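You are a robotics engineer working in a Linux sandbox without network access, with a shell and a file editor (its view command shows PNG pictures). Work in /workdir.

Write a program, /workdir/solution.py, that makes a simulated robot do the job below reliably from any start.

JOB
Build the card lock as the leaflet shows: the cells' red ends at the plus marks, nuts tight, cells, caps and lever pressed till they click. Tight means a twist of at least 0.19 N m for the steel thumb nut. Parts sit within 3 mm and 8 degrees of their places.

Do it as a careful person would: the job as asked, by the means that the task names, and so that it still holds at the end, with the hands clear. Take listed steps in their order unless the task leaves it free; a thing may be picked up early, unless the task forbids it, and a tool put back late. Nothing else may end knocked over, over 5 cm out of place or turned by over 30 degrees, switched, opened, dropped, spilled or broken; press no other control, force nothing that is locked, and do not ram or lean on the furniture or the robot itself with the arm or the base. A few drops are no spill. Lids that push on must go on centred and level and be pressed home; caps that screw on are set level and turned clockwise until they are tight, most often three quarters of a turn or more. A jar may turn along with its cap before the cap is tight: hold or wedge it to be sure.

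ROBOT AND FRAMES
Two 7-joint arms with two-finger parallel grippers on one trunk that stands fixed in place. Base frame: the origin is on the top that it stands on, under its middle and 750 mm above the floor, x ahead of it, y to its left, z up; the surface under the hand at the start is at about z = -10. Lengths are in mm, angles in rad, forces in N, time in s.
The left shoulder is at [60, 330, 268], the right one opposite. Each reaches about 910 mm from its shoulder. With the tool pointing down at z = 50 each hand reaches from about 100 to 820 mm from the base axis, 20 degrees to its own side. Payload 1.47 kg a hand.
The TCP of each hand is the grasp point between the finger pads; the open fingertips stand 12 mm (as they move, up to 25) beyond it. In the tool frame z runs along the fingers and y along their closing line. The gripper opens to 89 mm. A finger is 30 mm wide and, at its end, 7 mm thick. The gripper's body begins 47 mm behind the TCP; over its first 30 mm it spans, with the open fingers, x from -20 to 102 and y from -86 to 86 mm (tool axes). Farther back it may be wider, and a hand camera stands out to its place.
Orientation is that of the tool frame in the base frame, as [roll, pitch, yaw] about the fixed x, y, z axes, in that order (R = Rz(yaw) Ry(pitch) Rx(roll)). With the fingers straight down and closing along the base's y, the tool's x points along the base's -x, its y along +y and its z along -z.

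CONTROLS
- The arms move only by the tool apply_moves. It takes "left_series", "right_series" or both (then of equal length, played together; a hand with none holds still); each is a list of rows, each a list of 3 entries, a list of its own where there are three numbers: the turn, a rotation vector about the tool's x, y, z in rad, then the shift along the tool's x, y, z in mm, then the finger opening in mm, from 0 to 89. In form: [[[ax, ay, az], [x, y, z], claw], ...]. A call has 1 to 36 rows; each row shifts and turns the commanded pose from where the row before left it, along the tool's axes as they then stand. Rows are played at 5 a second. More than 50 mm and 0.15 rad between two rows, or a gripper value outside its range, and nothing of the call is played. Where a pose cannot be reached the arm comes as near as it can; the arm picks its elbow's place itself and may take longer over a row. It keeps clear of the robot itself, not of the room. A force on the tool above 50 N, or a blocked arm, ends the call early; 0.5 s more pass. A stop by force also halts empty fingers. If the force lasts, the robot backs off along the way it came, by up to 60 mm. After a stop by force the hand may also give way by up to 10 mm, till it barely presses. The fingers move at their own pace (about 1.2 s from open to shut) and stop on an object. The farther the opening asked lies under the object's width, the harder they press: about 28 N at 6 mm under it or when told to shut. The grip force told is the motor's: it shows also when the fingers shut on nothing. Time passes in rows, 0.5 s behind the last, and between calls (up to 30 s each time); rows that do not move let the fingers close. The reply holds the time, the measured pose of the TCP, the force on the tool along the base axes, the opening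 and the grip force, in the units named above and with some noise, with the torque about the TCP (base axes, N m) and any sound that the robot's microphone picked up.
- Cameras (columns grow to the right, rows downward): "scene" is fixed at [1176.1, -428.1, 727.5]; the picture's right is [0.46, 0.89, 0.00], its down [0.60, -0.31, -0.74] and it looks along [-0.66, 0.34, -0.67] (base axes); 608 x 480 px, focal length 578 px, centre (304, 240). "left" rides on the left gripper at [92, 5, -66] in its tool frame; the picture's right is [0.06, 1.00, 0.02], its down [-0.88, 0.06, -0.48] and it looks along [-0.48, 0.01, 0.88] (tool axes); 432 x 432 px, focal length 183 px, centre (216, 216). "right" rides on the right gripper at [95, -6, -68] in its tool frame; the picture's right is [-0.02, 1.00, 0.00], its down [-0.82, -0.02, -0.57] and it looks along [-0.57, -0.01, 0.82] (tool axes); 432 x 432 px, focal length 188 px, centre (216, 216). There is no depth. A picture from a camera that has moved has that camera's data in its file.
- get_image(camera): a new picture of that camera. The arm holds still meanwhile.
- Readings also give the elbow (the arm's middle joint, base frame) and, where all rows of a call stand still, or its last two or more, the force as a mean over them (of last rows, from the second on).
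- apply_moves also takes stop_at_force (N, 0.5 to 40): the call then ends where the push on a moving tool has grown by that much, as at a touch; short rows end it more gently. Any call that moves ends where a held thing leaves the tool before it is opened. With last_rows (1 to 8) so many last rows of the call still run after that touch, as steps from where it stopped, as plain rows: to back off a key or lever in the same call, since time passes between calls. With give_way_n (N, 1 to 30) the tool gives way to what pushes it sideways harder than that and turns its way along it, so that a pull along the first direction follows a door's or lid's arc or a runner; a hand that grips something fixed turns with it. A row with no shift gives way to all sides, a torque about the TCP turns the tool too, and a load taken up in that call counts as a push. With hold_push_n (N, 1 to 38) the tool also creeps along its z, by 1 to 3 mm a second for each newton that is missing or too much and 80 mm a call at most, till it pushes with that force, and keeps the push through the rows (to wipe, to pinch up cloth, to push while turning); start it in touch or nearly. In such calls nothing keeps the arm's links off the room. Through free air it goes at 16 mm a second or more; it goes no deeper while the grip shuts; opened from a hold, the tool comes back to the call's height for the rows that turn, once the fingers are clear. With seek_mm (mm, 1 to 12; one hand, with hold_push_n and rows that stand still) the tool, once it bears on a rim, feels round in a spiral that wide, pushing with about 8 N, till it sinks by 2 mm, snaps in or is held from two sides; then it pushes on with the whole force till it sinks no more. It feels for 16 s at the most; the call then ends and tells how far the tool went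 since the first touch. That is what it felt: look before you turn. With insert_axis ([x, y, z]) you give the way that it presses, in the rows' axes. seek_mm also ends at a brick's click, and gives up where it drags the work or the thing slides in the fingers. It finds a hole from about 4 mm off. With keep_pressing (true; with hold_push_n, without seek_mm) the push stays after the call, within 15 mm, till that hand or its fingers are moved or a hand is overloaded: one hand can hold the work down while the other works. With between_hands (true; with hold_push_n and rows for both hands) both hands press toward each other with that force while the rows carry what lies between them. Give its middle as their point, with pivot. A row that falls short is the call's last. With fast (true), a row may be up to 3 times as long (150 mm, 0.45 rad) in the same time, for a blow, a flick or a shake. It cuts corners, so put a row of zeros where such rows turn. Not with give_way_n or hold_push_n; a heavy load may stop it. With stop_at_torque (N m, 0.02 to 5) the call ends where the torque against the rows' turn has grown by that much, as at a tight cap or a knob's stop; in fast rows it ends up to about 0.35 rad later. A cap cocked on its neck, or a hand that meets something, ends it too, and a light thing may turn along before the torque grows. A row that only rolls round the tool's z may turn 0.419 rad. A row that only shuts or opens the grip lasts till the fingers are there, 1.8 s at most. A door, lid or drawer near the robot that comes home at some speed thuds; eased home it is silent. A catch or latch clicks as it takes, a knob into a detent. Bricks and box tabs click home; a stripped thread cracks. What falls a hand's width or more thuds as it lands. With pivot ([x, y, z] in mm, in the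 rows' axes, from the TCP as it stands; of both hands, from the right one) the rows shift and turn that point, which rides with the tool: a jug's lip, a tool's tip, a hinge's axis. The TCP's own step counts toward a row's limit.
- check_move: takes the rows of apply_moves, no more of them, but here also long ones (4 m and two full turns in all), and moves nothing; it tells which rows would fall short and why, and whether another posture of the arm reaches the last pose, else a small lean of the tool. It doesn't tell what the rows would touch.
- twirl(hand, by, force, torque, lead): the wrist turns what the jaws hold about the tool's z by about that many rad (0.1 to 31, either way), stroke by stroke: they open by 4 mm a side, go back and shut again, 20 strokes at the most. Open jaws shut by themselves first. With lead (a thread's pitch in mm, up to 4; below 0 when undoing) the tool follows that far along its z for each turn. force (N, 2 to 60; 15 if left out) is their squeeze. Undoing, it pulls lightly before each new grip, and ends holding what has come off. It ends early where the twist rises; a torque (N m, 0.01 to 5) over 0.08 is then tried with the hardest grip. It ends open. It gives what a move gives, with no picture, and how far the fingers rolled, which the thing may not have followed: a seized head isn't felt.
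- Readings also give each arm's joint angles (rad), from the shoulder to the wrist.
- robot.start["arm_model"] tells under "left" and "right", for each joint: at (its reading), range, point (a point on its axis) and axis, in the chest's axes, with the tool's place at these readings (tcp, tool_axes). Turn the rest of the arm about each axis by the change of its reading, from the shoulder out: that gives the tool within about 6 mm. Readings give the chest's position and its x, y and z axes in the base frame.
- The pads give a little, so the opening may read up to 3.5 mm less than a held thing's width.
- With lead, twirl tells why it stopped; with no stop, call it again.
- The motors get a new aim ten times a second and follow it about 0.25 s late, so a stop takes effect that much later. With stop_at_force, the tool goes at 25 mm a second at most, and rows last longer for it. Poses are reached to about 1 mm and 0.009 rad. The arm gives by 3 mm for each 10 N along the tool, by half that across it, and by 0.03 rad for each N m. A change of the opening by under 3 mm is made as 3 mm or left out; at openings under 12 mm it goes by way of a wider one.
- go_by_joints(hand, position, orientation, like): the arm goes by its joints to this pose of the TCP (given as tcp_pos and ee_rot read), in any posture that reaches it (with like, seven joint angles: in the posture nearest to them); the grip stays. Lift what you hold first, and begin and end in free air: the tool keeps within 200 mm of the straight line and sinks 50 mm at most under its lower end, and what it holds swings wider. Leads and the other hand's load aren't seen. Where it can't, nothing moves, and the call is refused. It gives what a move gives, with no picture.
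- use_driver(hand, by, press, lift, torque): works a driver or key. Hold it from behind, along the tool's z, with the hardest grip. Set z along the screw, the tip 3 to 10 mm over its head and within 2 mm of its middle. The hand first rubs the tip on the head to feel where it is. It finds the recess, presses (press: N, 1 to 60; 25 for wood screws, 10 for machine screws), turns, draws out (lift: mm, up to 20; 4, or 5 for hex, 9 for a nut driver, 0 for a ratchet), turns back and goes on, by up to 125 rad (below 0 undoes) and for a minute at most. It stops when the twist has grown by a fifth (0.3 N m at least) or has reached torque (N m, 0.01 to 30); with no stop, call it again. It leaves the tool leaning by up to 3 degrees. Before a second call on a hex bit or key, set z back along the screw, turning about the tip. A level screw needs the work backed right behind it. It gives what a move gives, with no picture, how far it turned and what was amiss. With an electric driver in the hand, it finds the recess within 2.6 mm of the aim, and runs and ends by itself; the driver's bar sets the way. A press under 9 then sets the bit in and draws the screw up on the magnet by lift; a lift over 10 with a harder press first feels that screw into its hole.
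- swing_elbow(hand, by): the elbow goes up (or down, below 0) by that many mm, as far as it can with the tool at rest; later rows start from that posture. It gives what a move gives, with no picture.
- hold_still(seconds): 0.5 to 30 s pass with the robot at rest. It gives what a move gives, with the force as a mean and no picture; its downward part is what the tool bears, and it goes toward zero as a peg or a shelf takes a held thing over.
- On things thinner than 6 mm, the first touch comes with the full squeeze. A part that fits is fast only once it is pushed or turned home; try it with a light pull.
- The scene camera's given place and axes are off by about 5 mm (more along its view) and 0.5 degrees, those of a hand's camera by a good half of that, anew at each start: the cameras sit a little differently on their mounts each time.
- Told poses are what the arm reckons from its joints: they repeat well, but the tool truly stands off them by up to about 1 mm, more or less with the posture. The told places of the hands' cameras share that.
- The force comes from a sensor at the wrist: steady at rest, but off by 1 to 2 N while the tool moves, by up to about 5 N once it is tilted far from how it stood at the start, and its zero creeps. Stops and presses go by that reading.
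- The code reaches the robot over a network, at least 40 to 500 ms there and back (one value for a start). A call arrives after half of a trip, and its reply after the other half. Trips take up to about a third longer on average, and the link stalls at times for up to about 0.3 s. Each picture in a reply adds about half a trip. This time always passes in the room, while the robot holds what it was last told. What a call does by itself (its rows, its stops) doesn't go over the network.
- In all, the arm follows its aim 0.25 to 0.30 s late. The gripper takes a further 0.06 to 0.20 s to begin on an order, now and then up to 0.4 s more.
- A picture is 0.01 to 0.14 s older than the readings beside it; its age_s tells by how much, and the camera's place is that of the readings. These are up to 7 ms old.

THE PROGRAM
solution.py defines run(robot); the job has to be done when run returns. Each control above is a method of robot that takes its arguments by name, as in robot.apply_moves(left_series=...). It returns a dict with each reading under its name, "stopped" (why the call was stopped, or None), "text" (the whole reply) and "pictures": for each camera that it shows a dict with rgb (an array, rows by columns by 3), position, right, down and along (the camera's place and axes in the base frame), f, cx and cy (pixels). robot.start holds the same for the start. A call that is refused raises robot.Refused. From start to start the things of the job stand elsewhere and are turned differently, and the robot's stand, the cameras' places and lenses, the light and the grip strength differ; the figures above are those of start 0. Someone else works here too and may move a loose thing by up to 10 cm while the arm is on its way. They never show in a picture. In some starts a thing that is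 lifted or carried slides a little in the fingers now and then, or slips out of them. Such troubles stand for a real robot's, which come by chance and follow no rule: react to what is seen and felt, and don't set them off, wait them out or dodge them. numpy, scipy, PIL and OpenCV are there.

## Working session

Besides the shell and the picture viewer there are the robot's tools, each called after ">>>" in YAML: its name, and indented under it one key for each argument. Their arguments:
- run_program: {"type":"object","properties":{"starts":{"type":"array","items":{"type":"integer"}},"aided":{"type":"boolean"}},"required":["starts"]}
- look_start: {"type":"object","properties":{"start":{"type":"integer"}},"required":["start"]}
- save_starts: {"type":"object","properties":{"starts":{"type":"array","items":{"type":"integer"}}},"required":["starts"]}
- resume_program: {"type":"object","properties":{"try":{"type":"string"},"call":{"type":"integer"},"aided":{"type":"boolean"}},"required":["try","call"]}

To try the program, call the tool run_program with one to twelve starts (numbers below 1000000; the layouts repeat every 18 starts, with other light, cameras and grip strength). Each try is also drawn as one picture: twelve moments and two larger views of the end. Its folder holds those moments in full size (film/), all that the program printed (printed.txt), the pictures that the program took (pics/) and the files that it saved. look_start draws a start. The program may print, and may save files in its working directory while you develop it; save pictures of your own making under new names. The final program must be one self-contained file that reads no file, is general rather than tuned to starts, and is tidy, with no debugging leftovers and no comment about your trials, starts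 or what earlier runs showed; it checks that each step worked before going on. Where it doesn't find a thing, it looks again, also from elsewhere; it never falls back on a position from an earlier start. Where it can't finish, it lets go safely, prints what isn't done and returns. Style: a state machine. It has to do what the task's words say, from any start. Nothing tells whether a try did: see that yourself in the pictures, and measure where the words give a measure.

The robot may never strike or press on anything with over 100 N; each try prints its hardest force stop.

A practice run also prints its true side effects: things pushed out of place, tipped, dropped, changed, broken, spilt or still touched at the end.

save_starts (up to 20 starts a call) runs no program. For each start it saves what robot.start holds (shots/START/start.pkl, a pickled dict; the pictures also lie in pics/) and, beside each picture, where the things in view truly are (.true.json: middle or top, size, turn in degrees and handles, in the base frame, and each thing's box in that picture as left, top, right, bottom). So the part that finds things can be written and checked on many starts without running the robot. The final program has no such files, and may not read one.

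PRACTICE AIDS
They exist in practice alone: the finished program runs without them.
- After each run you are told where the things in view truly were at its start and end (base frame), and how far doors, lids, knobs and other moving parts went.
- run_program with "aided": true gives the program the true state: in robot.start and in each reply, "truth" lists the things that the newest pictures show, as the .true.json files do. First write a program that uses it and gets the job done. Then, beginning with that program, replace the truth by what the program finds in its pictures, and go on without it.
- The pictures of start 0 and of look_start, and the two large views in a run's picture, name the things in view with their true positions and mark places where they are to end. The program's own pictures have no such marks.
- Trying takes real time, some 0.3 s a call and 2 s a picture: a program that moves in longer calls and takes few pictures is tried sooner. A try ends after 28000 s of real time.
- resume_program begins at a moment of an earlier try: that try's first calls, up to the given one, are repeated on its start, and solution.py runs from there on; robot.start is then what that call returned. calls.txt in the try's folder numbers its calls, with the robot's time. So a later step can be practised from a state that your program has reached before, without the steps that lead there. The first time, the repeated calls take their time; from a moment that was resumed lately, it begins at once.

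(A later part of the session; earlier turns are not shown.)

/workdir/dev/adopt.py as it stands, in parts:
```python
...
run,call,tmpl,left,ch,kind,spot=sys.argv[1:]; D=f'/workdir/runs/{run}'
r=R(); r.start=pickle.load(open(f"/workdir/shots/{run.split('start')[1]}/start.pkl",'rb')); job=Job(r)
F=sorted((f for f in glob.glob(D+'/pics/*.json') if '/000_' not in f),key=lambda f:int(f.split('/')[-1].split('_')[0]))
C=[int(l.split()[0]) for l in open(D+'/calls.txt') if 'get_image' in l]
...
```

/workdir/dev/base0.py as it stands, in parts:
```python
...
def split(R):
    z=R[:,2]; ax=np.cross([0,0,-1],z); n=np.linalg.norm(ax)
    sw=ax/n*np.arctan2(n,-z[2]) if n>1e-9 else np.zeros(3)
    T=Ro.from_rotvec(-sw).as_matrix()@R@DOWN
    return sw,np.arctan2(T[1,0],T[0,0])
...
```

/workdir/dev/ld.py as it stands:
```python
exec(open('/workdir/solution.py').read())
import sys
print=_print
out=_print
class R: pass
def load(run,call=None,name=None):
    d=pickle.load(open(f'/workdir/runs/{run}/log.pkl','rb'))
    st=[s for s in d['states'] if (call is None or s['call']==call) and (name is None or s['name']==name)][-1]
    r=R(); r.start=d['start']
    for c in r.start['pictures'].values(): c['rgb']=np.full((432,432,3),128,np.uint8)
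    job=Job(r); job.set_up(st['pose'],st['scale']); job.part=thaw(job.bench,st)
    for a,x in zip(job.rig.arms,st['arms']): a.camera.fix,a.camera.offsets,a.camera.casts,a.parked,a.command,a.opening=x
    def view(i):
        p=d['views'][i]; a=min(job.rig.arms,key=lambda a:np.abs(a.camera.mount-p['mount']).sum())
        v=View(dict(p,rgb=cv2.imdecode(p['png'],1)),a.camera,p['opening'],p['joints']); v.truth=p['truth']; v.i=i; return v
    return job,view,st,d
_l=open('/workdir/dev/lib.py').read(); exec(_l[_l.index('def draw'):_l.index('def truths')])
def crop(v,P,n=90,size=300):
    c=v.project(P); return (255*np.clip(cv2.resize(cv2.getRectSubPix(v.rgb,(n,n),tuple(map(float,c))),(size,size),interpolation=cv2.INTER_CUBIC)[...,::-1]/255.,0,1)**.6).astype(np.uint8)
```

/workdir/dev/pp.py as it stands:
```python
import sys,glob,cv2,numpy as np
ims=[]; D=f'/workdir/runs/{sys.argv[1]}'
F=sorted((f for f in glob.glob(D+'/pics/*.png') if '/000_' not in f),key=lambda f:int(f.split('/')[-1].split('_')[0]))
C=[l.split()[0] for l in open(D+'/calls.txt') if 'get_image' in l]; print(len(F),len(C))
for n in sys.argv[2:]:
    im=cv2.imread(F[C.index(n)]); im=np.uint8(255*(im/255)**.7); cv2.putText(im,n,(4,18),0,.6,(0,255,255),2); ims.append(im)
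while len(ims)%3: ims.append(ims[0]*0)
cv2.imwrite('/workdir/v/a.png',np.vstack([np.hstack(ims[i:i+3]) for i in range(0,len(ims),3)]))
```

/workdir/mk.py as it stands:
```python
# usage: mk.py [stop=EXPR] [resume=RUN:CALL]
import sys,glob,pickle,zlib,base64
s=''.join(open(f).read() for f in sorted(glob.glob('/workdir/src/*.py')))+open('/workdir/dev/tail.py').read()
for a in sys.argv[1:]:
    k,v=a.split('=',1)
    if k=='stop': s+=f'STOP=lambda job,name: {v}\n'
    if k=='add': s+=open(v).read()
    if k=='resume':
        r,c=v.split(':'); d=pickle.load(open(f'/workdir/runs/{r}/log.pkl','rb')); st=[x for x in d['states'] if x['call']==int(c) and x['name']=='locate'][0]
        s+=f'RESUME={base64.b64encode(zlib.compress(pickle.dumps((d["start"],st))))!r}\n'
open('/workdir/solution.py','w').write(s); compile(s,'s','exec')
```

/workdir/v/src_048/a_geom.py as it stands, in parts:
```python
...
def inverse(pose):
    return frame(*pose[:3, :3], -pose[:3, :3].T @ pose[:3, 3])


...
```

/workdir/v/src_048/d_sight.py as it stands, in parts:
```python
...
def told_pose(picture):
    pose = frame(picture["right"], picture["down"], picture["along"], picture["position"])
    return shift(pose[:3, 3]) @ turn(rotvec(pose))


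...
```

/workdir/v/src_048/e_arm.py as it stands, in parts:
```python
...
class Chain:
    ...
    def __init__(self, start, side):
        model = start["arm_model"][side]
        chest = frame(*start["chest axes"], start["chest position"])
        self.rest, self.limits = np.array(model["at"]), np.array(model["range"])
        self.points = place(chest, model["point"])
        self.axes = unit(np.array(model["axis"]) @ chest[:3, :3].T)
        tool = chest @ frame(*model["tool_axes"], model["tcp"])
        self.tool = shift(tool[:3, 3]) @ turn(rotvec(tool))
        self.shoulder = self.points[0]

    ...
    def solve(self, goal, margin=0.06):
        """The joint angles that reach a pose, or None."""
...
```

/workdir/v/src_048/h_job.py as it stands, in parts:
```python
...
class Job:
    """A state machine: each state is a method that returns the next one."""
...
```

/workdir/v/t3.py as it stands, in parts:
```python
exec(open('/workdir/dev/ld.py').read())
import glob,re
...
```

View /workdir/runs/048_start202/film.png

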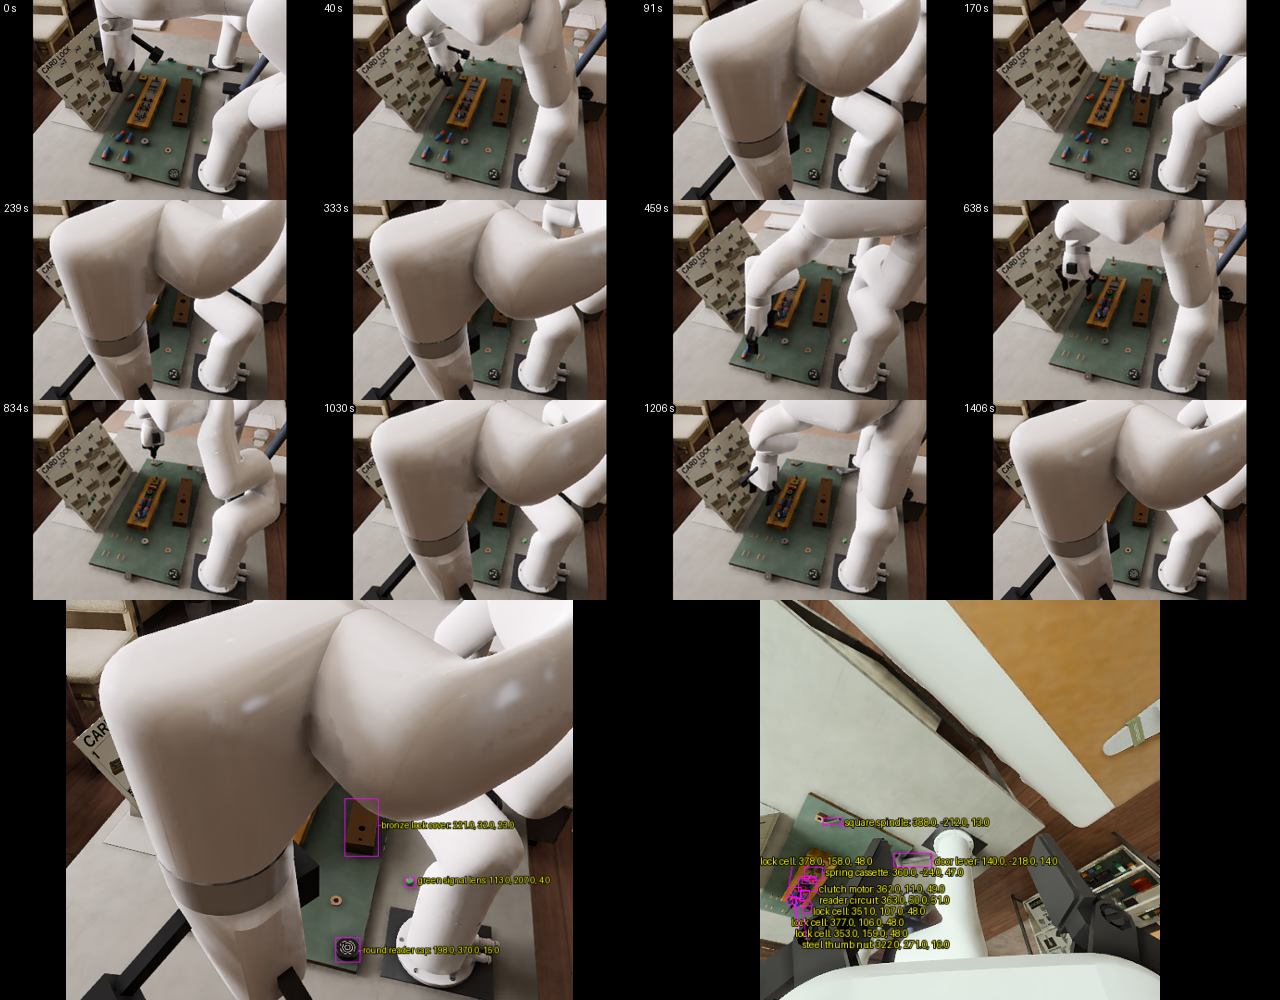

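```bash
cd /workdir && export OMP_NUM_THREADS=1; grep get_image runs/048_start202/calls.txt | awk '$1>440 && $1<560 {printf "%s(%s) ",$1,$2}'; echo; tail -22 runs/048_start202/calls.txt | grep get_image | awk '{print $1}' | tail -3 | xargs python dev/pp.py 048_start202
```

```text
445(708.3) 454(724.5) 459(732.9) 464(743.5) 466(746.3) 479(773.3) 483(783.0) 491(799.5) 495(804.0) 498(806.9) 508(822.1) 513(830.9) 526(850.5) 530(855.5) 534(860.8) 537(865.3) 540(868.5) 543(870.6) 548(881.4) 551(883.3) 554(885.2) 558(888.6) 
205 205
```

View /workdir/v/a.png

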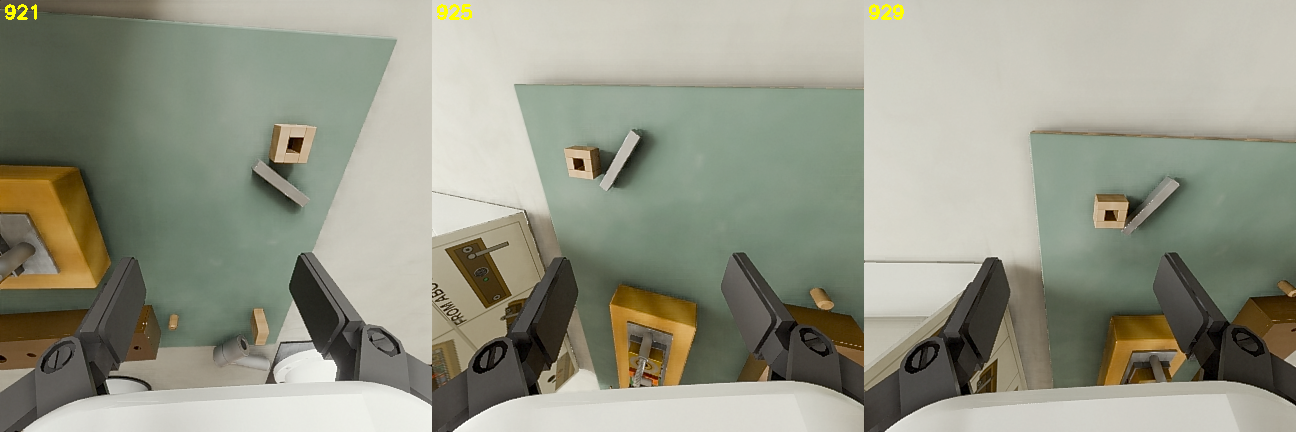

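>>> save_starts:
  starts: [202,199]

```text
shots/202: start.pkl, pics/000_scene.true.json, pics/000_right.true.json, pics/000_left.true.json
shots/199: start.pkl, pics/000_scene.true.json, pics/000_right.true.json, pics/000_left.true.json
```

View /workdir/runs/048_start199/film.png

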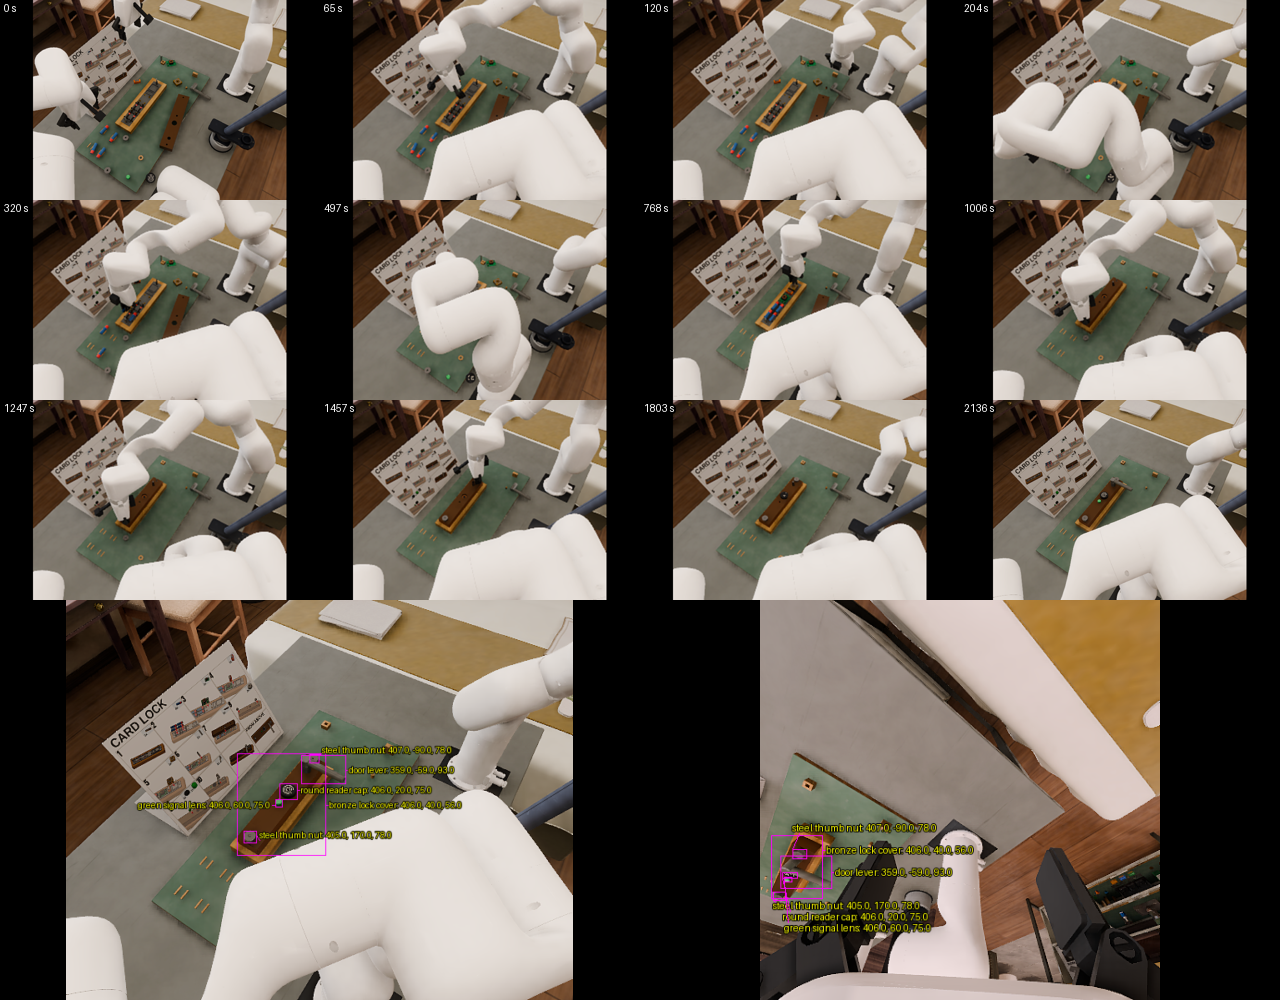

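```bash
cd /workdir && export OMP_NUM_THREADS=1; head -3 runs/048_start199/calls.txt; awk '$1>470 && $1<760 {t=$2-p; p=$2; printf "%s%s:%.1f ", ($4=="get_image"?"\n"$1" ":""), substr($4,1,1),t}' runs/048_start199/calls.txt
```

```text
1 6.3 s check_move
2 13.6 s apply_moves
3 13.8 s check_move
a:738.5 
472 g:0.1 c:0.3 a:2.9 
475 g:0.1 c:0.3 a:2.3 
478 g:0.1 c:1.3 a:1.9 c:0.1 c:0.2 
483 g:0.1 a:2.0 a:3.5 a:1.5 a:1.4 
488 g:0.2 c:0.3 a:1.1 a:3.5 a:1.4 
493 g:0.2 a:2.2 
495 g:0.1 a:2.0 a:4.7 a:1.6 a:1.9 c:0.3 a:2.7 a:1.8 
503 g:0.4 c:0.3 a:2.9 
506 g:0.1 c:2.2 a:1.0 a:2.7 
510 g:0.2 c:0.3 a:7.4 
513 g:0.2 c:0.3 a:1.9 a:1.0 
517 g:0.2 c:1.7 a:7.9 a:1.7 s:1.5 c:0.2 c:0.1 
524 g:0.1 a:1.4 a:3.5 a:1.9 a:1.4 a:1.9 a:1.4 c:0.5 a:1.1 a:2.3 s:1.1 a:1.3 
536 g:0.1 c:0.4 a:7.8 a:1.3 
540 g:0.1 c:0.3 a:7.9 a:2.9 
544 g:0.2 c:1.8 a:6.2 a:1.2 c:0.1 c:0.1 
550 g:0.2 a:1.4 a:3.5 a:2.0 a:1.6 
555 g:0.2 c:0.5 a:1.0 a:6.7 
559 g:0.1 c:1.1 a:1.1 a:2.3 
563 g:0.1 a:1.3 
565 g:0.2 a:1.6 a:7.9 a:2.4 a:1.7 a:1.9 c:0.2 a:1.1 s:1.1 a:2.7 a:1.4 
576 g:0.2 c:0.3 a:2.9 s:1.1 
580 g:0.1 c:3.2 a:1.1 a:6.1 s:1.5 c:0.2 a:2.8 s:1.4 a:1.5 
589 g:0.1 c:0.4 a:2.7 
592 g:0.1 c:0.3 a:1.1 a:1.8 
596 g:0.2 c:5.0 a:1.1 a:2.6 c:0.2 a:7.6 s:1.4 a:1.0 c:0.2 c:0.1 
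606 g:0.2 a:2.1 a:3.5 a:1.5 a:1.6 
611 g:0.2 c:0.3 a:1.0 s:1.0 a:3.3 
616 g:0.1 a:1.5 
618 g:0.2 a:1.6 a:3.5 a:1.7 a:1.8 c:0.2 a:3.3 s:1.2 a:2.8 t:7.7 a:1.6 t:7.4 a:1.6 t:7.7 a:1.7 t:7.3 a:1.7 t:7.9 a:1.7 t:7.6 a:1.7 t:7.4 a:1.6 t:7.4 a:1.7 t:7.6 a:1.7 t:7.7 a:1.6 t:7.7 a:1.8 t:7.6 a:1.7 t:7.6 a:1.7 t:7.7 a:1.6 t:7.5 a:1.7 t:7.3 a:1.7 t:7.3 a:2.0 t:7.6 a:1.7 t:7.7 a:1.7 t:7.4 a:1.6 t:8.0 a:1.6 t:7.4 a:1.7 t:7.7 a:1.7 t:7.6 a:1.7 t:7.6 a:1.7 t:7.4 a:1.6 t:7.4 a:1.7 t:7.6 a:1.7 t:12.7 a:1.5 c:0.2 a:2.1 s:1.1 a:1.9 
689 g:0.1 c:0.2 a:3.5 
692 g:0.1 c:1.1 a:1.0 a:5.4 s:1.3 c:0.2 a:6.4 a:1.1 
700 g:0.1 c:0.3 a:2.7 
703 g:0.1 c:0.3 a:3.4 
706 g:0.2 c:1.6 a:1.0 a:3.1 s:1.4 c:0.3 a:6.2 s:1.3 a:1.5 c:0.1 c:0.1 
717 g:0.2 a:1.6 a:3.5 a:1.6 a:1.7 
722 g:0.1 c:0.3 a:1.5 a:5.1 
726 g:0.1 a:1.7 
728 g:0.2 a:1.5 a:3.7 a:1.7 a:1.8 c:0.2 a:6.5 a:1.0 a:2.9 t:7.4 a:1.7 t:7.3 a:1.7 t:7.6 a:1.7 t:7.7 a:1.6 t:7.4 a:1.7 t:7.6 a:1.7 t:7.6 a:1.7 t:7.4 a:1.6 t:7.4 a:1.6 t:7.4 a:1.7 t:7.3 a:1.7 t:7.7 
```

```bash
cd /workdir && export OMP_NUM_THREADS=1; python dev/pp.py 048_start199 513 517 524 536 544 550; python mk.py; cat > /tmp/q.py <<'E'
exec(open('/workdir/dev/ld.py').read())
import glob,json
run=sys.argv[1]; D=f'/workdir/runs/{run}'
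r=R(); r.start=pickle.load(open(f"/workdir/shots/{run.split('start')[1]}/start.pkl",'rb')); job=Job(r)
F=sorted((f for f in glob.glob(D+'/pics/*.json') if '/000_' not in f),key=lambda f:int(f.split('/')[-1].split('_')[0]))
C=[int(l.split()[0]) for l in open(D+'/calls.txt') if 'get_image' in l]
for c in sys.argv[2:]:
    f=F[C.index(int(c))]; p=json.load(open(f)); a=job.rig.arms['right' in f]; T=told_pose(p)@inverse(a.camera.mount)
    print(c,a.side,T[:3,3],'x',T[:3,0],'z',T[:3,2],a.chain.solve(T,-1),'shoulder',a.chain.shoulder)
E
python /tmp/q.py 048_start199 517 524 536 550 555
```

```text
185 185
517 right [294.51 -46.53 144.91] x [-0.87 -0.5   0.  ] z [-0. -0. -1.] [ 0.88 -0.22  0.    2.53 -0.    0.83 -2.78] shoulder [  59.9 -329.9  268.1]
524 right [220.27  33.58  90.1 ] x [ 0.23 -0.97  0.  ] z [-0. -0. -1.] [ 1.15 -0.    0.    2.49  0.    0.66  2.49] shoulder [  59.9 -329.9  268.1]
536 right [241.47 117.46 157.34] x [ 0.87 -0.5   0.  ] z [-0. -0. -1.] [1.19 0.13 0.   2.1  0.   0.92 1.71] shoulder [  59.9 -329.9  268.1]
550 right [225.39  36.    88.99] x [-0.23  0.97 -0.  ] z [-0. -0. -1.] [ 1.15  0.01  0.    2.47 -0.    0.66 -0.65] shoulder [  59.9 -329.9  268.1]
555 right [225.28  35.76  68.68] x [-0.23  0.97  0.  ] z [-0.  0. -1.] [ 1.15  0.06  0.    2.49  0.01  0.59 -0.66] shoulder [  59.9 -329.9  268.1]
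```

View /workdir/v/a.png

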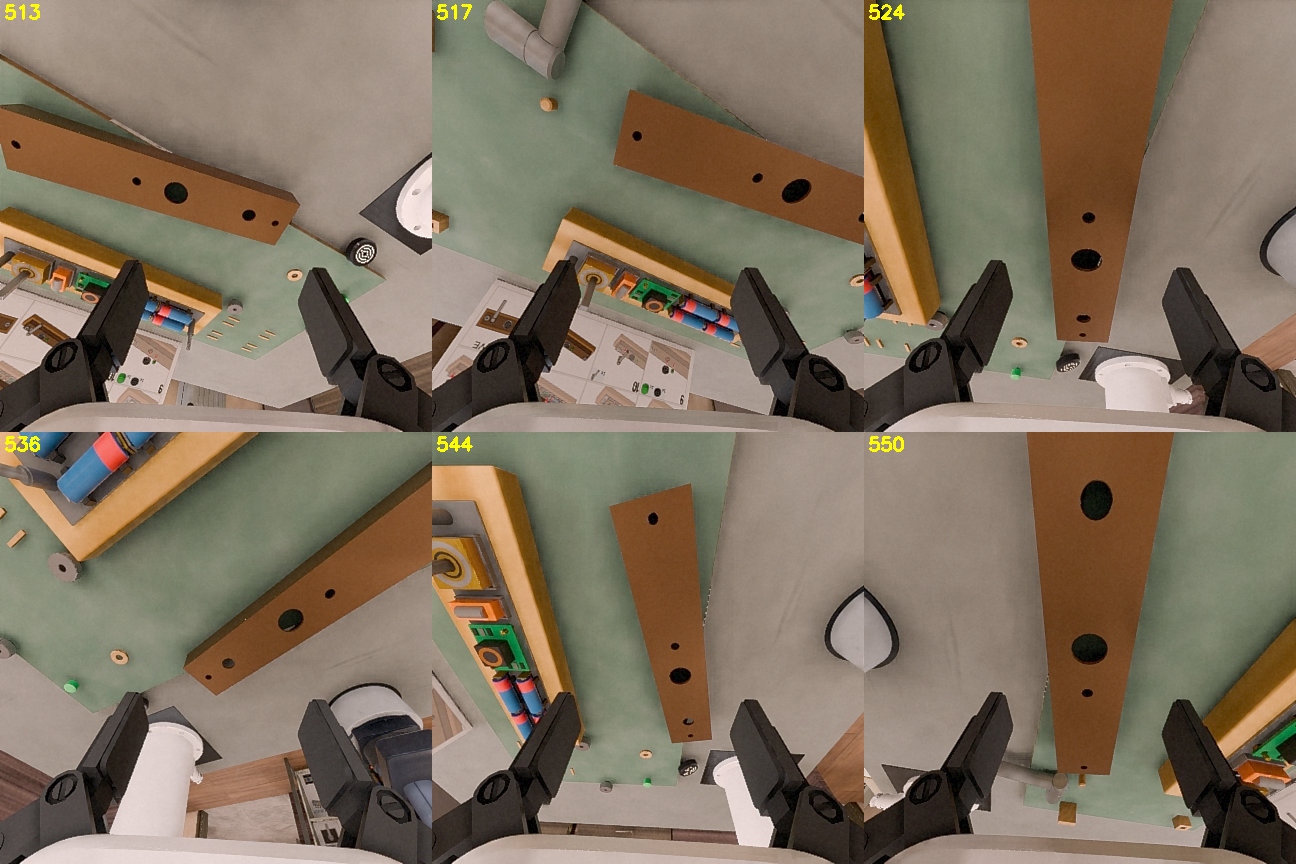

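```bash
cd /workdir && cat > solution.py <<'E'
import numpy as np
np.set_printoptions(precision=2,suppress=True)
def run(robot):
    def show(tag,r): print(tag,r['right_tcp_pos'],r['right_ee_rot'],r['right_ft_force'],r['right_ft_torque'],r['right_grip_width'],r['stopped'],[l for l in r['text'].split('\n') if l and not l.startswith(('left_','right_','chest','time_s','left joints','right joints','truth'))],[(t['centre'],t['tilt'],t['yaw']) for t in r.get('truth',[]) if 'cover' in t['name']])
    r=robot.start; show('start',r)
    for n in range(8):
        r=robot.apply_moves(right_series=[[[0,0,0],[0,0,-1.5],0]]*2,stop_at_force=12); show('up',r)
    robot.get_image(camera='right')
E
awk '{t=$2-p; p=$2; if($1>100) printf "%s%s:%.1f ", ($4=="get_image"?"\n"$1" ":""), substr($4,1,1),t}' runs/048_start198/calls.txt | grep -v " c:.* c:.* c:.* c:" | awk 'NF>9' | sed -E 's/(t:7\.[0-9] a:[12]\.[0-9] )+/TT /g'
```

```text
142 g:0.1 a:1.7 a:3.0 a:1.3 a:1.8 c:0.3 a:1.0 a:1.3 a:1.4 a:3.0 a:2.6 a:1.5 c:0.2 a:1.0 a:2.5 a:1.2 a:2.1 
190 g:0.1 a:1.7 a:3.1 a:1.0 a:1.9 c:0.3 a:1.0 a:1.1 a:1.2 a:1.2 a:3.1 a:2.6 a:1.5 c:0.1 a:1.1 a:7.8 a:2.1 s:1.5 a:2.1 
214 g:0.1 c:2.2 a:1.0 a:6.5 s:1.2 a:1.0 s:1.0 g:4.8 c:0.1 a:4.9 s:1.8 a:1.2 
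254 g:0.1 a:1.7 a:2.8 a:1.1 a:1.8 c:0.3 a:1.0 a:1.1 a:1.2 a:2.8 a:2.7 a:1.4 c:0.3 a:7.9 a:2.1 s:1.8 a:2.0 
304 g:0.1 a:1.8 a:3.2 a:1.0 a:1.9 c:0.3 a:1.0 a:1.1 a:1.2 a:3.0 a:2.7 a:1.4 c:0.2 a:7.9 a:2.0 s:1.9 a:2.1 
370 g:0.1 c:3.0 a:1.1 a:4.6 s:1.2 g:4.0 c:0.2 a:5.1 a:1.0 
420 g:0.1 c:2.1 a:1.1 a:5.4 s:1.5 c:0.2 a:4.0 s:1.5 a:1.2 
466 g:0.1 a:1.3 a:3.2 a:1.3 a:1.8 c:0.4 a:1.0 s:1.1 a:2.5 s:1.2 a:1.6 
557 g:0.1 a:2.0 a:4.6 a:1.3 a:1.8 c:0.4 a:1.0 a:2.7 a:2.0 
570 g:0.1 c:2.1 a:1.0 a:5.5 s:1.3 g:4.0 c:0.1 a:4.8 a:1.0 
607 g:0.1 a:1.6 a:7.9 a:2.2 a:1.6 a:1.8 c:0.2 a:7.8 a:2.1 s:1.1 a:1.2 
652 g:0.1 a:1.5 a:3.7 a:1.2 a:1.9 c:0.1 a:1.5 a:1.0 a:2.9 TT t:8.0 a:1.7 TT t:8.0 a:1.6 TT t:16.6 a:1.6 t:12.2 a:1.5 c:0.2 a:2.5 a:1.6 
760 g:0.2 a:1.5 a:3.8 a:1.5 a:1.9 c:0.2 a:2.6 s:1.3 a:2.9 TT t:8.2 a:1.7 TT t:8.0 a:1.6 TT t:13.5 a:1.4 c:0.2 a:2.2 s:1.8 a:1.8 
862 g:0.1 a:1.6 a:2.3 a:1.5 a:2.4 a:1.3 a:1.8 c:0.2 a:1.6 s:1.1 a:1.1 a:1.6 a:2.6 a:2.6 a:2.7 a:1.4 c:0.3 a:2.4 s:1.0 a:2.1 
885 g:0.1 c:1.2 a:1.0 a:5.1 s:1.2 g:3.9 c:0.1 a:4.8 a:1.3 
922 g:0.1 a:1.7 a:2.3 a:1.5 a:2.4 a:1.6 a:1.9 c:0.2 a:1.2 a:1.2 a:2.5 a:2.7 a:2.6 a:1.5 c:0.1 a:2.5 a:2.0 
1009 g:0.1 a:1.6 a:5.1 a:1.6 a:1.9 c:0.2 a:1.3 a:4.4 a:1.9 
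1042 g:0.1 a:1.6 a:2.6 a:2.6 a:2.7 a:2.6 a:2.7 a:2.3 a:1.4 c:0.2 a:1.0 a:1.3 a:1.4 a:4.4 a:2.7 a:2.6 a:2.7 a:2.6 a:1.5 c:0.2 a:1.0 a:1.9 a:2.0 
1085 g:0.1 a:1.6 a:5.4 a:1.3 a:1.8 c:0.3 a:1.0 a:2.5 a:1.6 
1111 g:0.1 a:1.5 a:2.1 a:2.1 a:2.6 a:2.7 a:2.6 a:1.5 a:1.3 a:1.4 c:0.2 a:1.0 a:1.1 a:1.4 a:4.4 a:2.6 a:2.7 a:2.6 a:2.7 a:1.4 c:0.2 a:1.1 a:2.4 a:2.0 
1149 g:0.1 a:1.6 a:2.6 a:2.6 a:2.7 a:1.8 a:1.5 c:0.2 a:1.1 a:2.4 a:1.7 
```

>>> resume_program:
  try: "048_start199"
  call: 527
  aided: true

```text
start 199: the program ran to its end; ended at 831 s after 9 calls; force stops 0; side effects: lk cover is still touched; picture: runs/050_start199/film.png
truly, at the start (base frame, mm): spring cassette middle [330.0, -177.0, 19.0], turned -117.0 degrees; square spindle middle [487.0, -261.0, 37.0], turned -93.0 degrees; clutch motor middle [516.0, -65.0, 22.0], turned 135.0 degrees; reader circuit middle [434.0, -283.0, 19.0], turned 44.0 degrees; bronze lock cover middle [221.0, 34.0, 26.0], turned 103.0 degrees; lock cell middle [456.0, 340.0, 18.0], turned 106.0 degrees; lock cell middle [478.0, 246.0, 18.0], turned -94.0 degrees; lock cell middle [416.0, 338.0, 18.0], turned 90.0 degrees; lock cell middle [417.0, 254.0, 18.0], turned 90.0 degrees; steel thumb nut middle [342.0, 381.0, 18.0], turned -88.0 degrees; steel thumb nut middle [367.0, 227.0, 18.0], turned -68.0 degrees; round reader cap middle [179.0, 308.0, 9.0], turned 121.0 degrees; green signal lens middle [256.0, 356.0, 18.0], turned 152.0 degrees; door lever middle [194.0, -189.0, 20.0], turned 177.0 degrees; card lock leaflet middle [661.0, 21.0, 127.0], turned -90.0 degrees; lock chassis middle [405.0, 40.0, 49.0], turned -90.0 degrees
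truly, at the end (base frame, mm): spring cassette middle [407.0, -60.0, 52.0], turned 91.0 degrees; square spindle middle [407.0, -60.0, 70.0], turned -89.0 degrees; clutch motor middle [406.0, -23.0, 54.0], turned 90.0 degrees; reader circuit middle [406.0, 20.0, 56.0], turned 91.0 degrees; bronze lock cover middle [221.0, 33.0, 44.0], turned 103.0 degrees; lock cell middle [391.0, 135.0, 53.0], turned -90.0 degrees; lock cell middle [392.0, 79.0, 53.0], turned -89.0 degrees; lock cell middle [419.0, 80.0, 53.0], turned -90.0 degrees; lock cell middle [418.0, 135.0, 53.0], turned -89.0 degrees; steel thumb nut middle [342.0, 381.0, 18.0], turned -88.0 degrees; steel thumb nut middle [367.0, 227.0, 18.0], turned -68.0 degrees; round reader cap middle [178.0, 308.0, 9.0], turned 121.0 degrees; green signal lens middle [256.0, 356.0, 18.0], turned 152.0 degrees; door lever middle [194.0, -189.0, 20.0], turned 177.0 degrees; card lock board middle [361.0, 39.0, 18.0], turned -90.0 degrees; lock chassis middle [405.0, 40.0, 49.0], turned -90.0 degrees
start [220.5, 34.4, 50.4] [3.138, -0.002, -1.34] [-0.7, -1.1, 0.1] [0.36, 0.01, 0.08] 57.6 None [] [([221.0, 34.0, 26.0], 0, 103.0)]
up [220.5, 34.3, 51.5] [3.138, -0.002, -1.34] [-0.2, -0.4, -0.8] [0.06, -0.02, 0.0] 57.6 None [] [([221.0, 34.0, 27.0], 0, 103.0)]
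up [220.4, 35.2, 55.5] [3.138, -0.002, -1.34] [-0.2, -0.6, 0.3] [0.07, 0.02, -0.01] 57.6 None [] [([222.0, 34.0, 26.0], 0, 103.0)]
up [219.9, 34.1, 58.3] [3.138, -0.002, -1.34] [-0.3, -0.6, -2.6] [0.09, -0.05, -0.02] 57.6 None [] [([221.0, 33.0, 28.0], 0, 103.0)]
up [220.3, 34.2, 61.2] [3.138, -0.002, -1.34] [-0.1, -0.8, -2.6] [0.1, -0.02, -0.01] 57.6 None [] [([221.0, 33.0, 31.0], 0, 103.0)]
up [220.0, 34.5, 64.9] [3.138, -0.002, -1.34] [-0.2, -0.2, -2.1] [0.03, -0.04, 0.0] 57.6 None [] [([221.0, 34.0, 35.0], 0, 103.0)]
up [220.6, 34.7, 67.7] [3.138, -0.002, -1.34] [-0.6, -0.5, -2.1] [0.07, -0.09, -0.02] 57.6 None [] [([222.0, 34.0, 38.0], 0, 103.0)]
up [220.5, 34.2, 70.9] [3.138, -0.002, -1.34] [-0.5, -0.1, -2.1] [0.02, -0.06, -0.02] 57.6 None [] [([221.0, 33.0, 41.0], 0, 103.0)]
up [220.4, 34.0, 73.8] [3.138, -0.002, -1.34] [-0.4, -0.4, -2.3] [0.06, -0.06, -0.01] 57.6 None [] [([221.0, 33.0, 44.0], 0, 103.0)]
```

```bash
cd /workdir && export OMP_NUM_THREADS=1; awk '{t=$2-p; p=$2; if($1>985) printf "%s%s:%.1f ", ($4=="get_image"?"\n"$1" ":""), substr($4,1,1),t}' runs/048_start198/calls.txt; grep get_image runs/048_start198/calls.txt | awk '$1>1005{print $1}' | head -24 | xargs python dev/pp.py 048_start198; python - <<'E'
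import cv2,numpy as np
im=cv2.imread('/workdir/v/a.png'); T=[im[i:i+432,j:j+432] for i in range(0,im.shape[0],432) for j in range(0,1296,432)]
T=[cv2.resize(t,(300,300),interpolation=cv2.INTER_AREA) for t in T]
while len(T)%6: T.append(T[0]*0)
cv2.imwrite('/workdir/v/a.png',np.vstack([np.hstack(T[i:i+6]) for i in range(0,len(T),6)]))
E
```

```text
986 g:0.1 c:0.3 a:3.4 
989 g:0.1 c:0.4 a:2.6 
992 g:0.1 c:3.9 a:3.4 s:1.1 c:0.1 c:0.1 
998 g:0.1 a:1.9 a:3.5 a:1.4 a:1.7 
1003 g:0.1 c:0.2 a:1.1 a:4.8 
1007 g:0.1 a:1.4 
1009 g:0.1 a:1.6 a:5.1 a:1.6 a:1.9 c:0.2 a:1.3 a:4.4 a:1.9 
1018 g:0.1 c:0.2 a:3.4 
1021 g:0.1 c:0.2 a:4.3 s:1.1 
1025 g:0.0 c:2.7 a:1.1 a:6.4 c:0.1 a:5.4 s:1.1 a:1.0 s:1.1 c:0.1 c:0.1 
1036 g:0.1 a:1.8 a:3.4 a:1.3 c:0.0 a:3.3 
1042 g:0.1 a:1.6 a:2.6 a:2.6 a:2.7 a:2.6 a:2.7 a:2.3 a:1.4 c:0.2 a:1.0 a:1.3 a:1.4 a:4.4 a:2.7 a:2.6 a:2.7 a:2.6 a:1.5 c:0.2 a:1.0 a:1.9 a:2.0 
1065 g:0.1 c:0.3 a:4.2 
1068 g:0.1 c:2.5 a:3.3 s:1.2 c:0.1 c:0.1 
1074 g:0.1 a:1.8 a:3.4 a:1.4 a:1.5 
1079 g:0.1 c:0.3 a:1.0 a:1.8 
1083 g:0.2 a:1.6 
1085 g:0.1 a:1.6 a:5.4 a:1.3 a:1.8 c:0.3 a:1.0 a:2.5 a:1.6 
1094 g:0.1 c:0.4 a:4.2 
1097 g:0.1 c:0.3 a:3.4 
1100 g:0.1 c:2.6 a:1.7 c:0.1 c:0.1 
1105 g:0.1 a:1.7 a:3.5 a:1.4 c:0.1 a:1.8 
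1111 g:0.1 a:1.5 a:2.1 a:2.1 a:2.6 a:2.7 a:2.6 a:1.5 a:1.3 a:1.4 c:0.2 a:1.0 a:1.1 a:1.4 a:4.4 a:2.6 a:2.7 a:2.6 a:2.7 a:1.4 c:0.2 a:1.1 a:2.4 a:2.0 
1135 g:0.1 c:0.2 a:2.1 
1138 g:0.1 c:1.9 a:2.3 c:0.1 c:0.1 
1143 g:0.1 a:1.5 a:3.5 a:1.4 c:0.1 a:1.4 
1149 g:0.1 a:1.6 a:2.6 a:2.6 a:2.7 a:1.8 a:1.5 c:0.2 a:1.1 a:2.4 a:1.7 
1160 g:0.0 c:0.3 a:2.0 
1163 g:0.1 c:2.2 a:1.0 a:4.9 193 193
```

View /workdir/v/a.png

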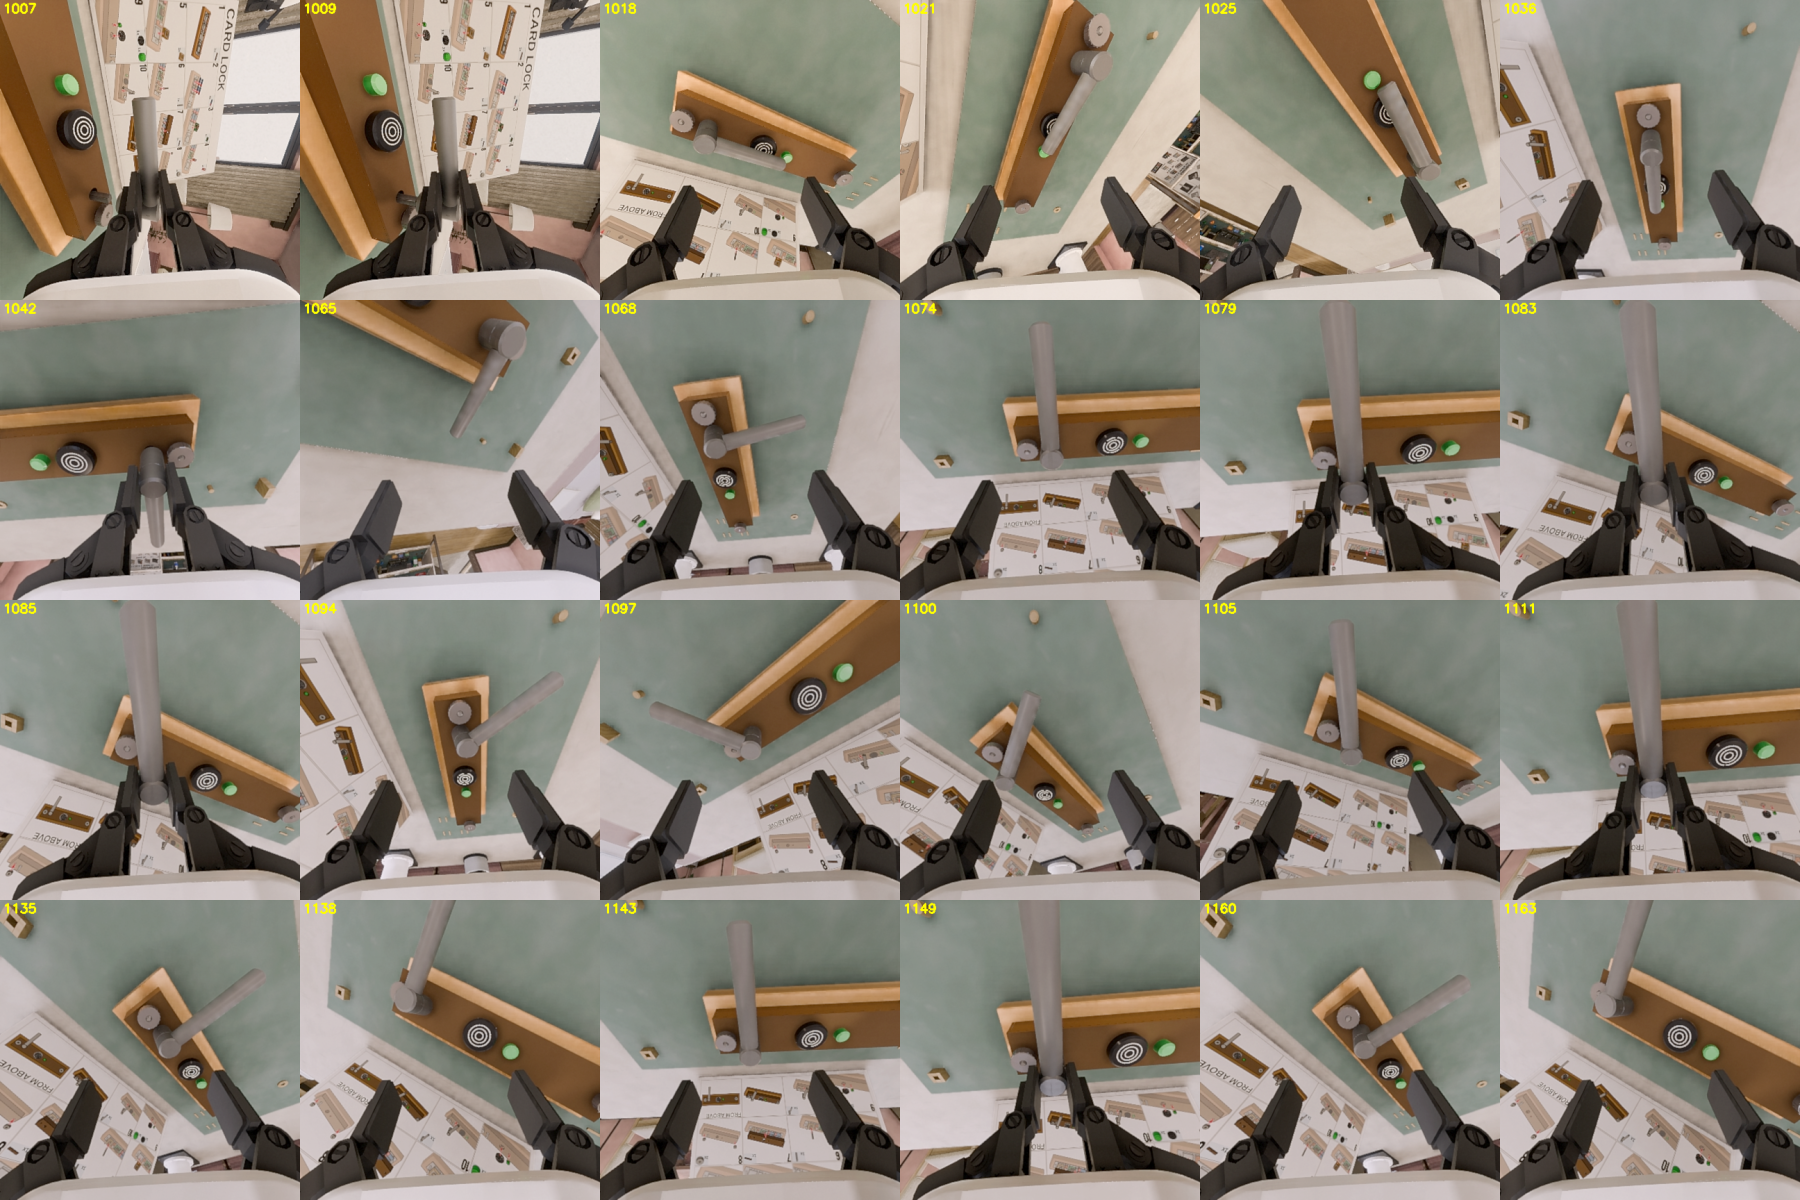

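```bash
cd /workdir && export OMP_NUM_THREADS=1; python final.py | tail -1; cmp solution.py v/final_048.py && echo same; sed -n 165,330p src/f_bench.py; grep -n "twins(" src/*.py
```

```text
2383 lines; long: []
same
@dataclass(eq=False)
class Part:
    kind: str
    shape: Shape
    pose: np.ndarray
    rating: Rating = None

    @property
    def middle(self):
        return place(self.pose, self.shape.middle)


class Bench:
    """The board, the lock as far as it is built, and the loose parts found so far."""

    def __init__(self, pose, scale, columns):
        self.pose, self.scale = pose, scale
        self.shapes = {kind: Shape(solids, scale) for kind, solids in SOLIDS.items()}
        self.lock = Part("chassis", self.shapes["chassis"], pose)
        self.parts, self.built, self.turned_beds, self.shunned = [], {}, [], []
        self.holders = {kind: pose @ shift(np.multiply(spot, scale)) @ CROSSWISE for kind, spot in HOLDERS.items()}
        table = pose[2, 3] + TABLE_TOP * scale
        board, *self.fixtures = [Part("board", Shape([solid], scale), pose) for solid in SOLIDS["board"]]
        self.ground = Relief(table, [board])
        for x, y in columns:
            foot = box(2 * Z, (156, 156, 4), "black") if y else rod(ORIGIN, Z, 50, 58, "steel")
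            self.fixtures += [Part("column", Shape([solid]), shift(x, y, table))
                              for solid in (foot, rod(ORIGIN, Z, 600, 52, "steel"))]
        foot = pose @ shift(0, 152 * scale, TABLE_TOP)
        self.leaflet = Part("leaflet", Shape([box((0, 170, -2), (600, 340, 4), "steel")]), foot @ turn(0.94 * X))
        self.fixtures += [self.leaflet, Part("stand", Shape([box((0, 140, 137), (600, 130, 274), "steel")]), foot)]

    def things(self, but=None):
        return [part for part in (*self.fixtures, self.lock, *self.parts) if part is not but]

    def screens(self, but=None):
        """The shapes and poses of all that is bulky enough to hide something."""
        return [(part.shape, part.pose) for part in self.things(but) if part.kind != "board" or part.shape.high[2] > 5]

    def relief(self, but=None):
        return Relief(self.ground.heights, self.things(but))

    def skyline(self, but=None, floor=UNSEEN_HEIGHT):
        """The relief for a passing hand: it is filled up to a floor above the board, and has the shunned places."""
        return Relief(np.maximum(self.ground.heights, self.pose[2, 3] + floor), self.things(but) + self.shunned)

    def shun(self, part):
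        """Till a part is found again, passing hands keep clear of all places to which it could have swung."""
        top = place(part.pose, part.shape.hull)[:, 2].max() + 5
        room = Shape([rod(ORIGIN, -Z, 50, 2 * part.shape.radius, "steel")])
        self.shunned.append(Part("room", room, shift(*part.middle[:2], top)))

    def lose(self, part):
        self.parts = [other for other in self.parts if other is not part]
        self.shun(part)

    def find(self, part):
        self.parts = [other for other in self.parts if length(other.middle - part.middle) > 8] + [part]
        self.shunned = []

    def gap_to_lock(self, part):
        return self.lock.shape.gap(place(inverse(self.lock.pose), [part.middle]))[0]

    def in_holder(self, part):
        return part.kind in self.holders and length((part.pose - self.holders[part.kind])[:3, 3]) < 6

    def vacant(self, shape, pose):
        """Whether a thing at this pose would be clear of the ground and of all that is known. Bulky ones are hollow."""
        points = place(pose, thinned(shape.hull, 200))
        for other, where in self.screens():
            if length(place(where, other.middle) - place(pose, shape.middle)) < other.radius + shape.radius:
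                gaps = other.gap(place(inverse(where), points))
                engulfs = np.mean(shape.gap(place(inverse(pose) @ where, thinned(other.hull, 200))) < -0.3) > 0.15
                if np.mean(gaps < -1.5) > 0.1 or np.mean(gaps < 1) > 0.55 or engulfs and shape.radius < BULKY:
                    return False
        return np.mean(points[:, 2] < self.ground.under(points) - 3) < 0.15

    def bedded(self, shape, pose, ground):
        """A level pose, laid on the ground and tilted as the thing would lie across the board's edge."""
        points = place(pose, thinned(shape.hull, 200))
        middle, heights = points.mean(0), ground.under(points)
        if ground is self.ground:
            if not 0.1 < np.mean(heights > self.pose[2, 3] - 5) < 0.65:
                return shift((np.median(heights) - points[:, 2].min()) * Z) @ pose
            slope = np.linalg.lstsq(points[:, :2] - middle[:2], heights - heights.mean(), rcond=None)[0]
            pose = swing(pose, arc(Z, unit(np.r_[-slope, 1])), middle)
        return shift(-ground.headroom(place(pose, shape.hull), 0) * Z) @ pose

    @staticmethod
    def leeway(shape, pose, relief):
        """How far a rough pose may be off: on even ground a thing lies flat."""
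        under = thinned(place(pose, shape.hull), 300)[:, None, :2] + lattice(4, 4)
        tilt = min(0.25, 7 / shape.radius)
        if np.ptp(relief.under(under)) < 1:
            return slack((1.5, 1.5, 0.4), (0.012, 0.012, tilt / 2))
        return slack(2.5, (tilt, tilt, tilt / 2))

    def plan(self, views, middle=None, reach=480, on_top=False):
        """A plan of the ground about the lock, or one in which the lock and the parts count as ground."""
        middle = place(self.pose, -70 * Y) if middle is None else middle
        ground = Relief(self.ground.heights, [self.lock, *self.parts]) if on_top else self.ground
        things = self.fixtures if on_top else self.things()
        return Plan(views, middle, reach, ground, [(part.shape, part.pose) for part in things if part.kind != "board"])

    def search(self, kind, plan, most, hints=()):
        """The places where a plan's views show something like a thing, the likeliest first."""
        shape, rough = self.shapes[kind], list(hints)
        if kind in self.holders:
            rough.append(self.holders[kind])
        for rest in RESTS[kind]:
            poses = (self.bedded(shape, pose, plan.ground) for pose in plan.sightings(shape, rest))
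            rough += itertools.islice((pose for pose in poses if self.vacant(shape, pose)), most)
        plan.layers.clear()
        found, spots = self.refined(kind, plan.views, rough), []
        for part in list(found):
            if len(spots) < most / 2 and all(length(part.middle - spot) > 25 for spot in spots):
                spots.append(part.middle)
                best = part if kind == "nut" else found[0]
                fallen = leaning(best.pose) > length(RESTS[kind][0][0]) + 0.4
                if part.rating.merit > FAINT and (best.rating.merit < PLAIN or fallen):
                    found += self.refined(kind, plan.views, self.rummage(kind, plan, part.middle))
        return sorted(found, key=lambda part: -part.rating.merit)

    def comb(self, kind, plan):
        """What is most like a thing at each of the odd spots of a plan."""
        return [part for spot in plan.oddities(self.relief())[:15]
                for part in self.refined(kind, plan.views, self.rummage(kind, plan, spot))[:1]]

    def rummage(self, kind, plan, spot):
        """The best rough poses of a thing near a spot, from trying all its rests, turns and places in the pictures."""
        shape, screens, tries = self.shapes[kind], self.screens(), []
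        uneven = np.ptp(plan.ground.under(spot[:2] + lattice(shape.radius, 3))) > 3
        dice, slides = np.random.default_rng(0), lattice(30, 1.4 if uneven else 2.5)
        for tip, period in RESTS[kind]:
            for yaw in fine_fan(shape, period):
                attitude = turn(yaw * Z) @ turn(tip) @ shift(-shape.middle)
                tips = dice.normal(size=(len(slides), 3)) * (1, 1, 0) * uneven * min(0.25, 12 / shape.radius)
                arms = place(attitude, thinned(shape.hull, 100)) @ Rotation.from_rotvec(-tips).as_matrix()
                heights = (plan.ground.under(spot[:2] + slides[:, None] + arms[..., :2]) - arms[..., 2]).max(1)
                level = np.median(heights[length(slides) < 10])
                tries.append((shift(*spot[:2], level) @ attitude, np.c_[slides, heights - level, tips]))
        poses = ranked(shape, tries, nearest_views(plan.views, spot + 6 * Z, screens, 3), screens)
        return itertools.islice((pose for pose in poses if self.vacant(shape, pose)), 6)

    def refined(self, kind, views, poses):
        """The things that are fitted from rough poses, the likeliest first."""
        shape, screens, relief, found = self.shapes[kind], self.screens(), self.relief(), []
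        for pose in poses:
            near = nearest_views(views, place(pose, shape.middle) + 6 * Z, screens, 4)
            found.append(Part(kind, shape, *refine(shape, pose, near, self.leeway(shape, pose, relief), screens)))
        return sorted((part for part in found if self.vacant(shape, part.pose)), key=lambda part: -part.rating.merit)

    def caught(self, step, views, but=None):
        """A step's part as the views show it best in or on its seat, where it may be askew."""
        shape, seat, screens = self.shapes[step.kind], self.seat(step), self.screens(but)
        dice, tries, tip = np.random.default_rng(0), [], min(0.17, 10 / shape.radius)
        for yaw in fine_fan(shape, WHOLE / TWINS[step.kind]):
            pose, tips = seat @ turn(yaw * Z), dice.normal(size=(500, 3)) * (tip, tip, 0.02)
            shifts = np.c_[dice.normal(size=(500, 2)), step.rim * dice.random(500) ** 2]
            tries.append((pose, np.c_[shifts + np.cross(tips, pose[:3, :3] @ shape.middle + 10 * Z), tips]))
        found = [Part(step.kind, shape, *refine(shape, pose, views, slack(2, 3 / shape.radius), screens))
                 for pose in (seat, *ranked(shape, tries, views, screens)[:5])]
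        return max(found, key=lambda part: (part.pose[2, 3] > seat[2, 3] - 2.5,
                                            part.rating.fit * min(1, 2 * part.rating.share)))

    def track(self, views, guess=None):
src/g_pilot.py:228:def twins(kind):
src/g_pilot.py:328:        return Reach(self.pilot, self.relief, [pose @ twin for twin in twins(self.part.kind)],
src/h_job.py:107:        return [self.bench.seat(self.step) @ twin for twin in twins(self.step.kind)]
```

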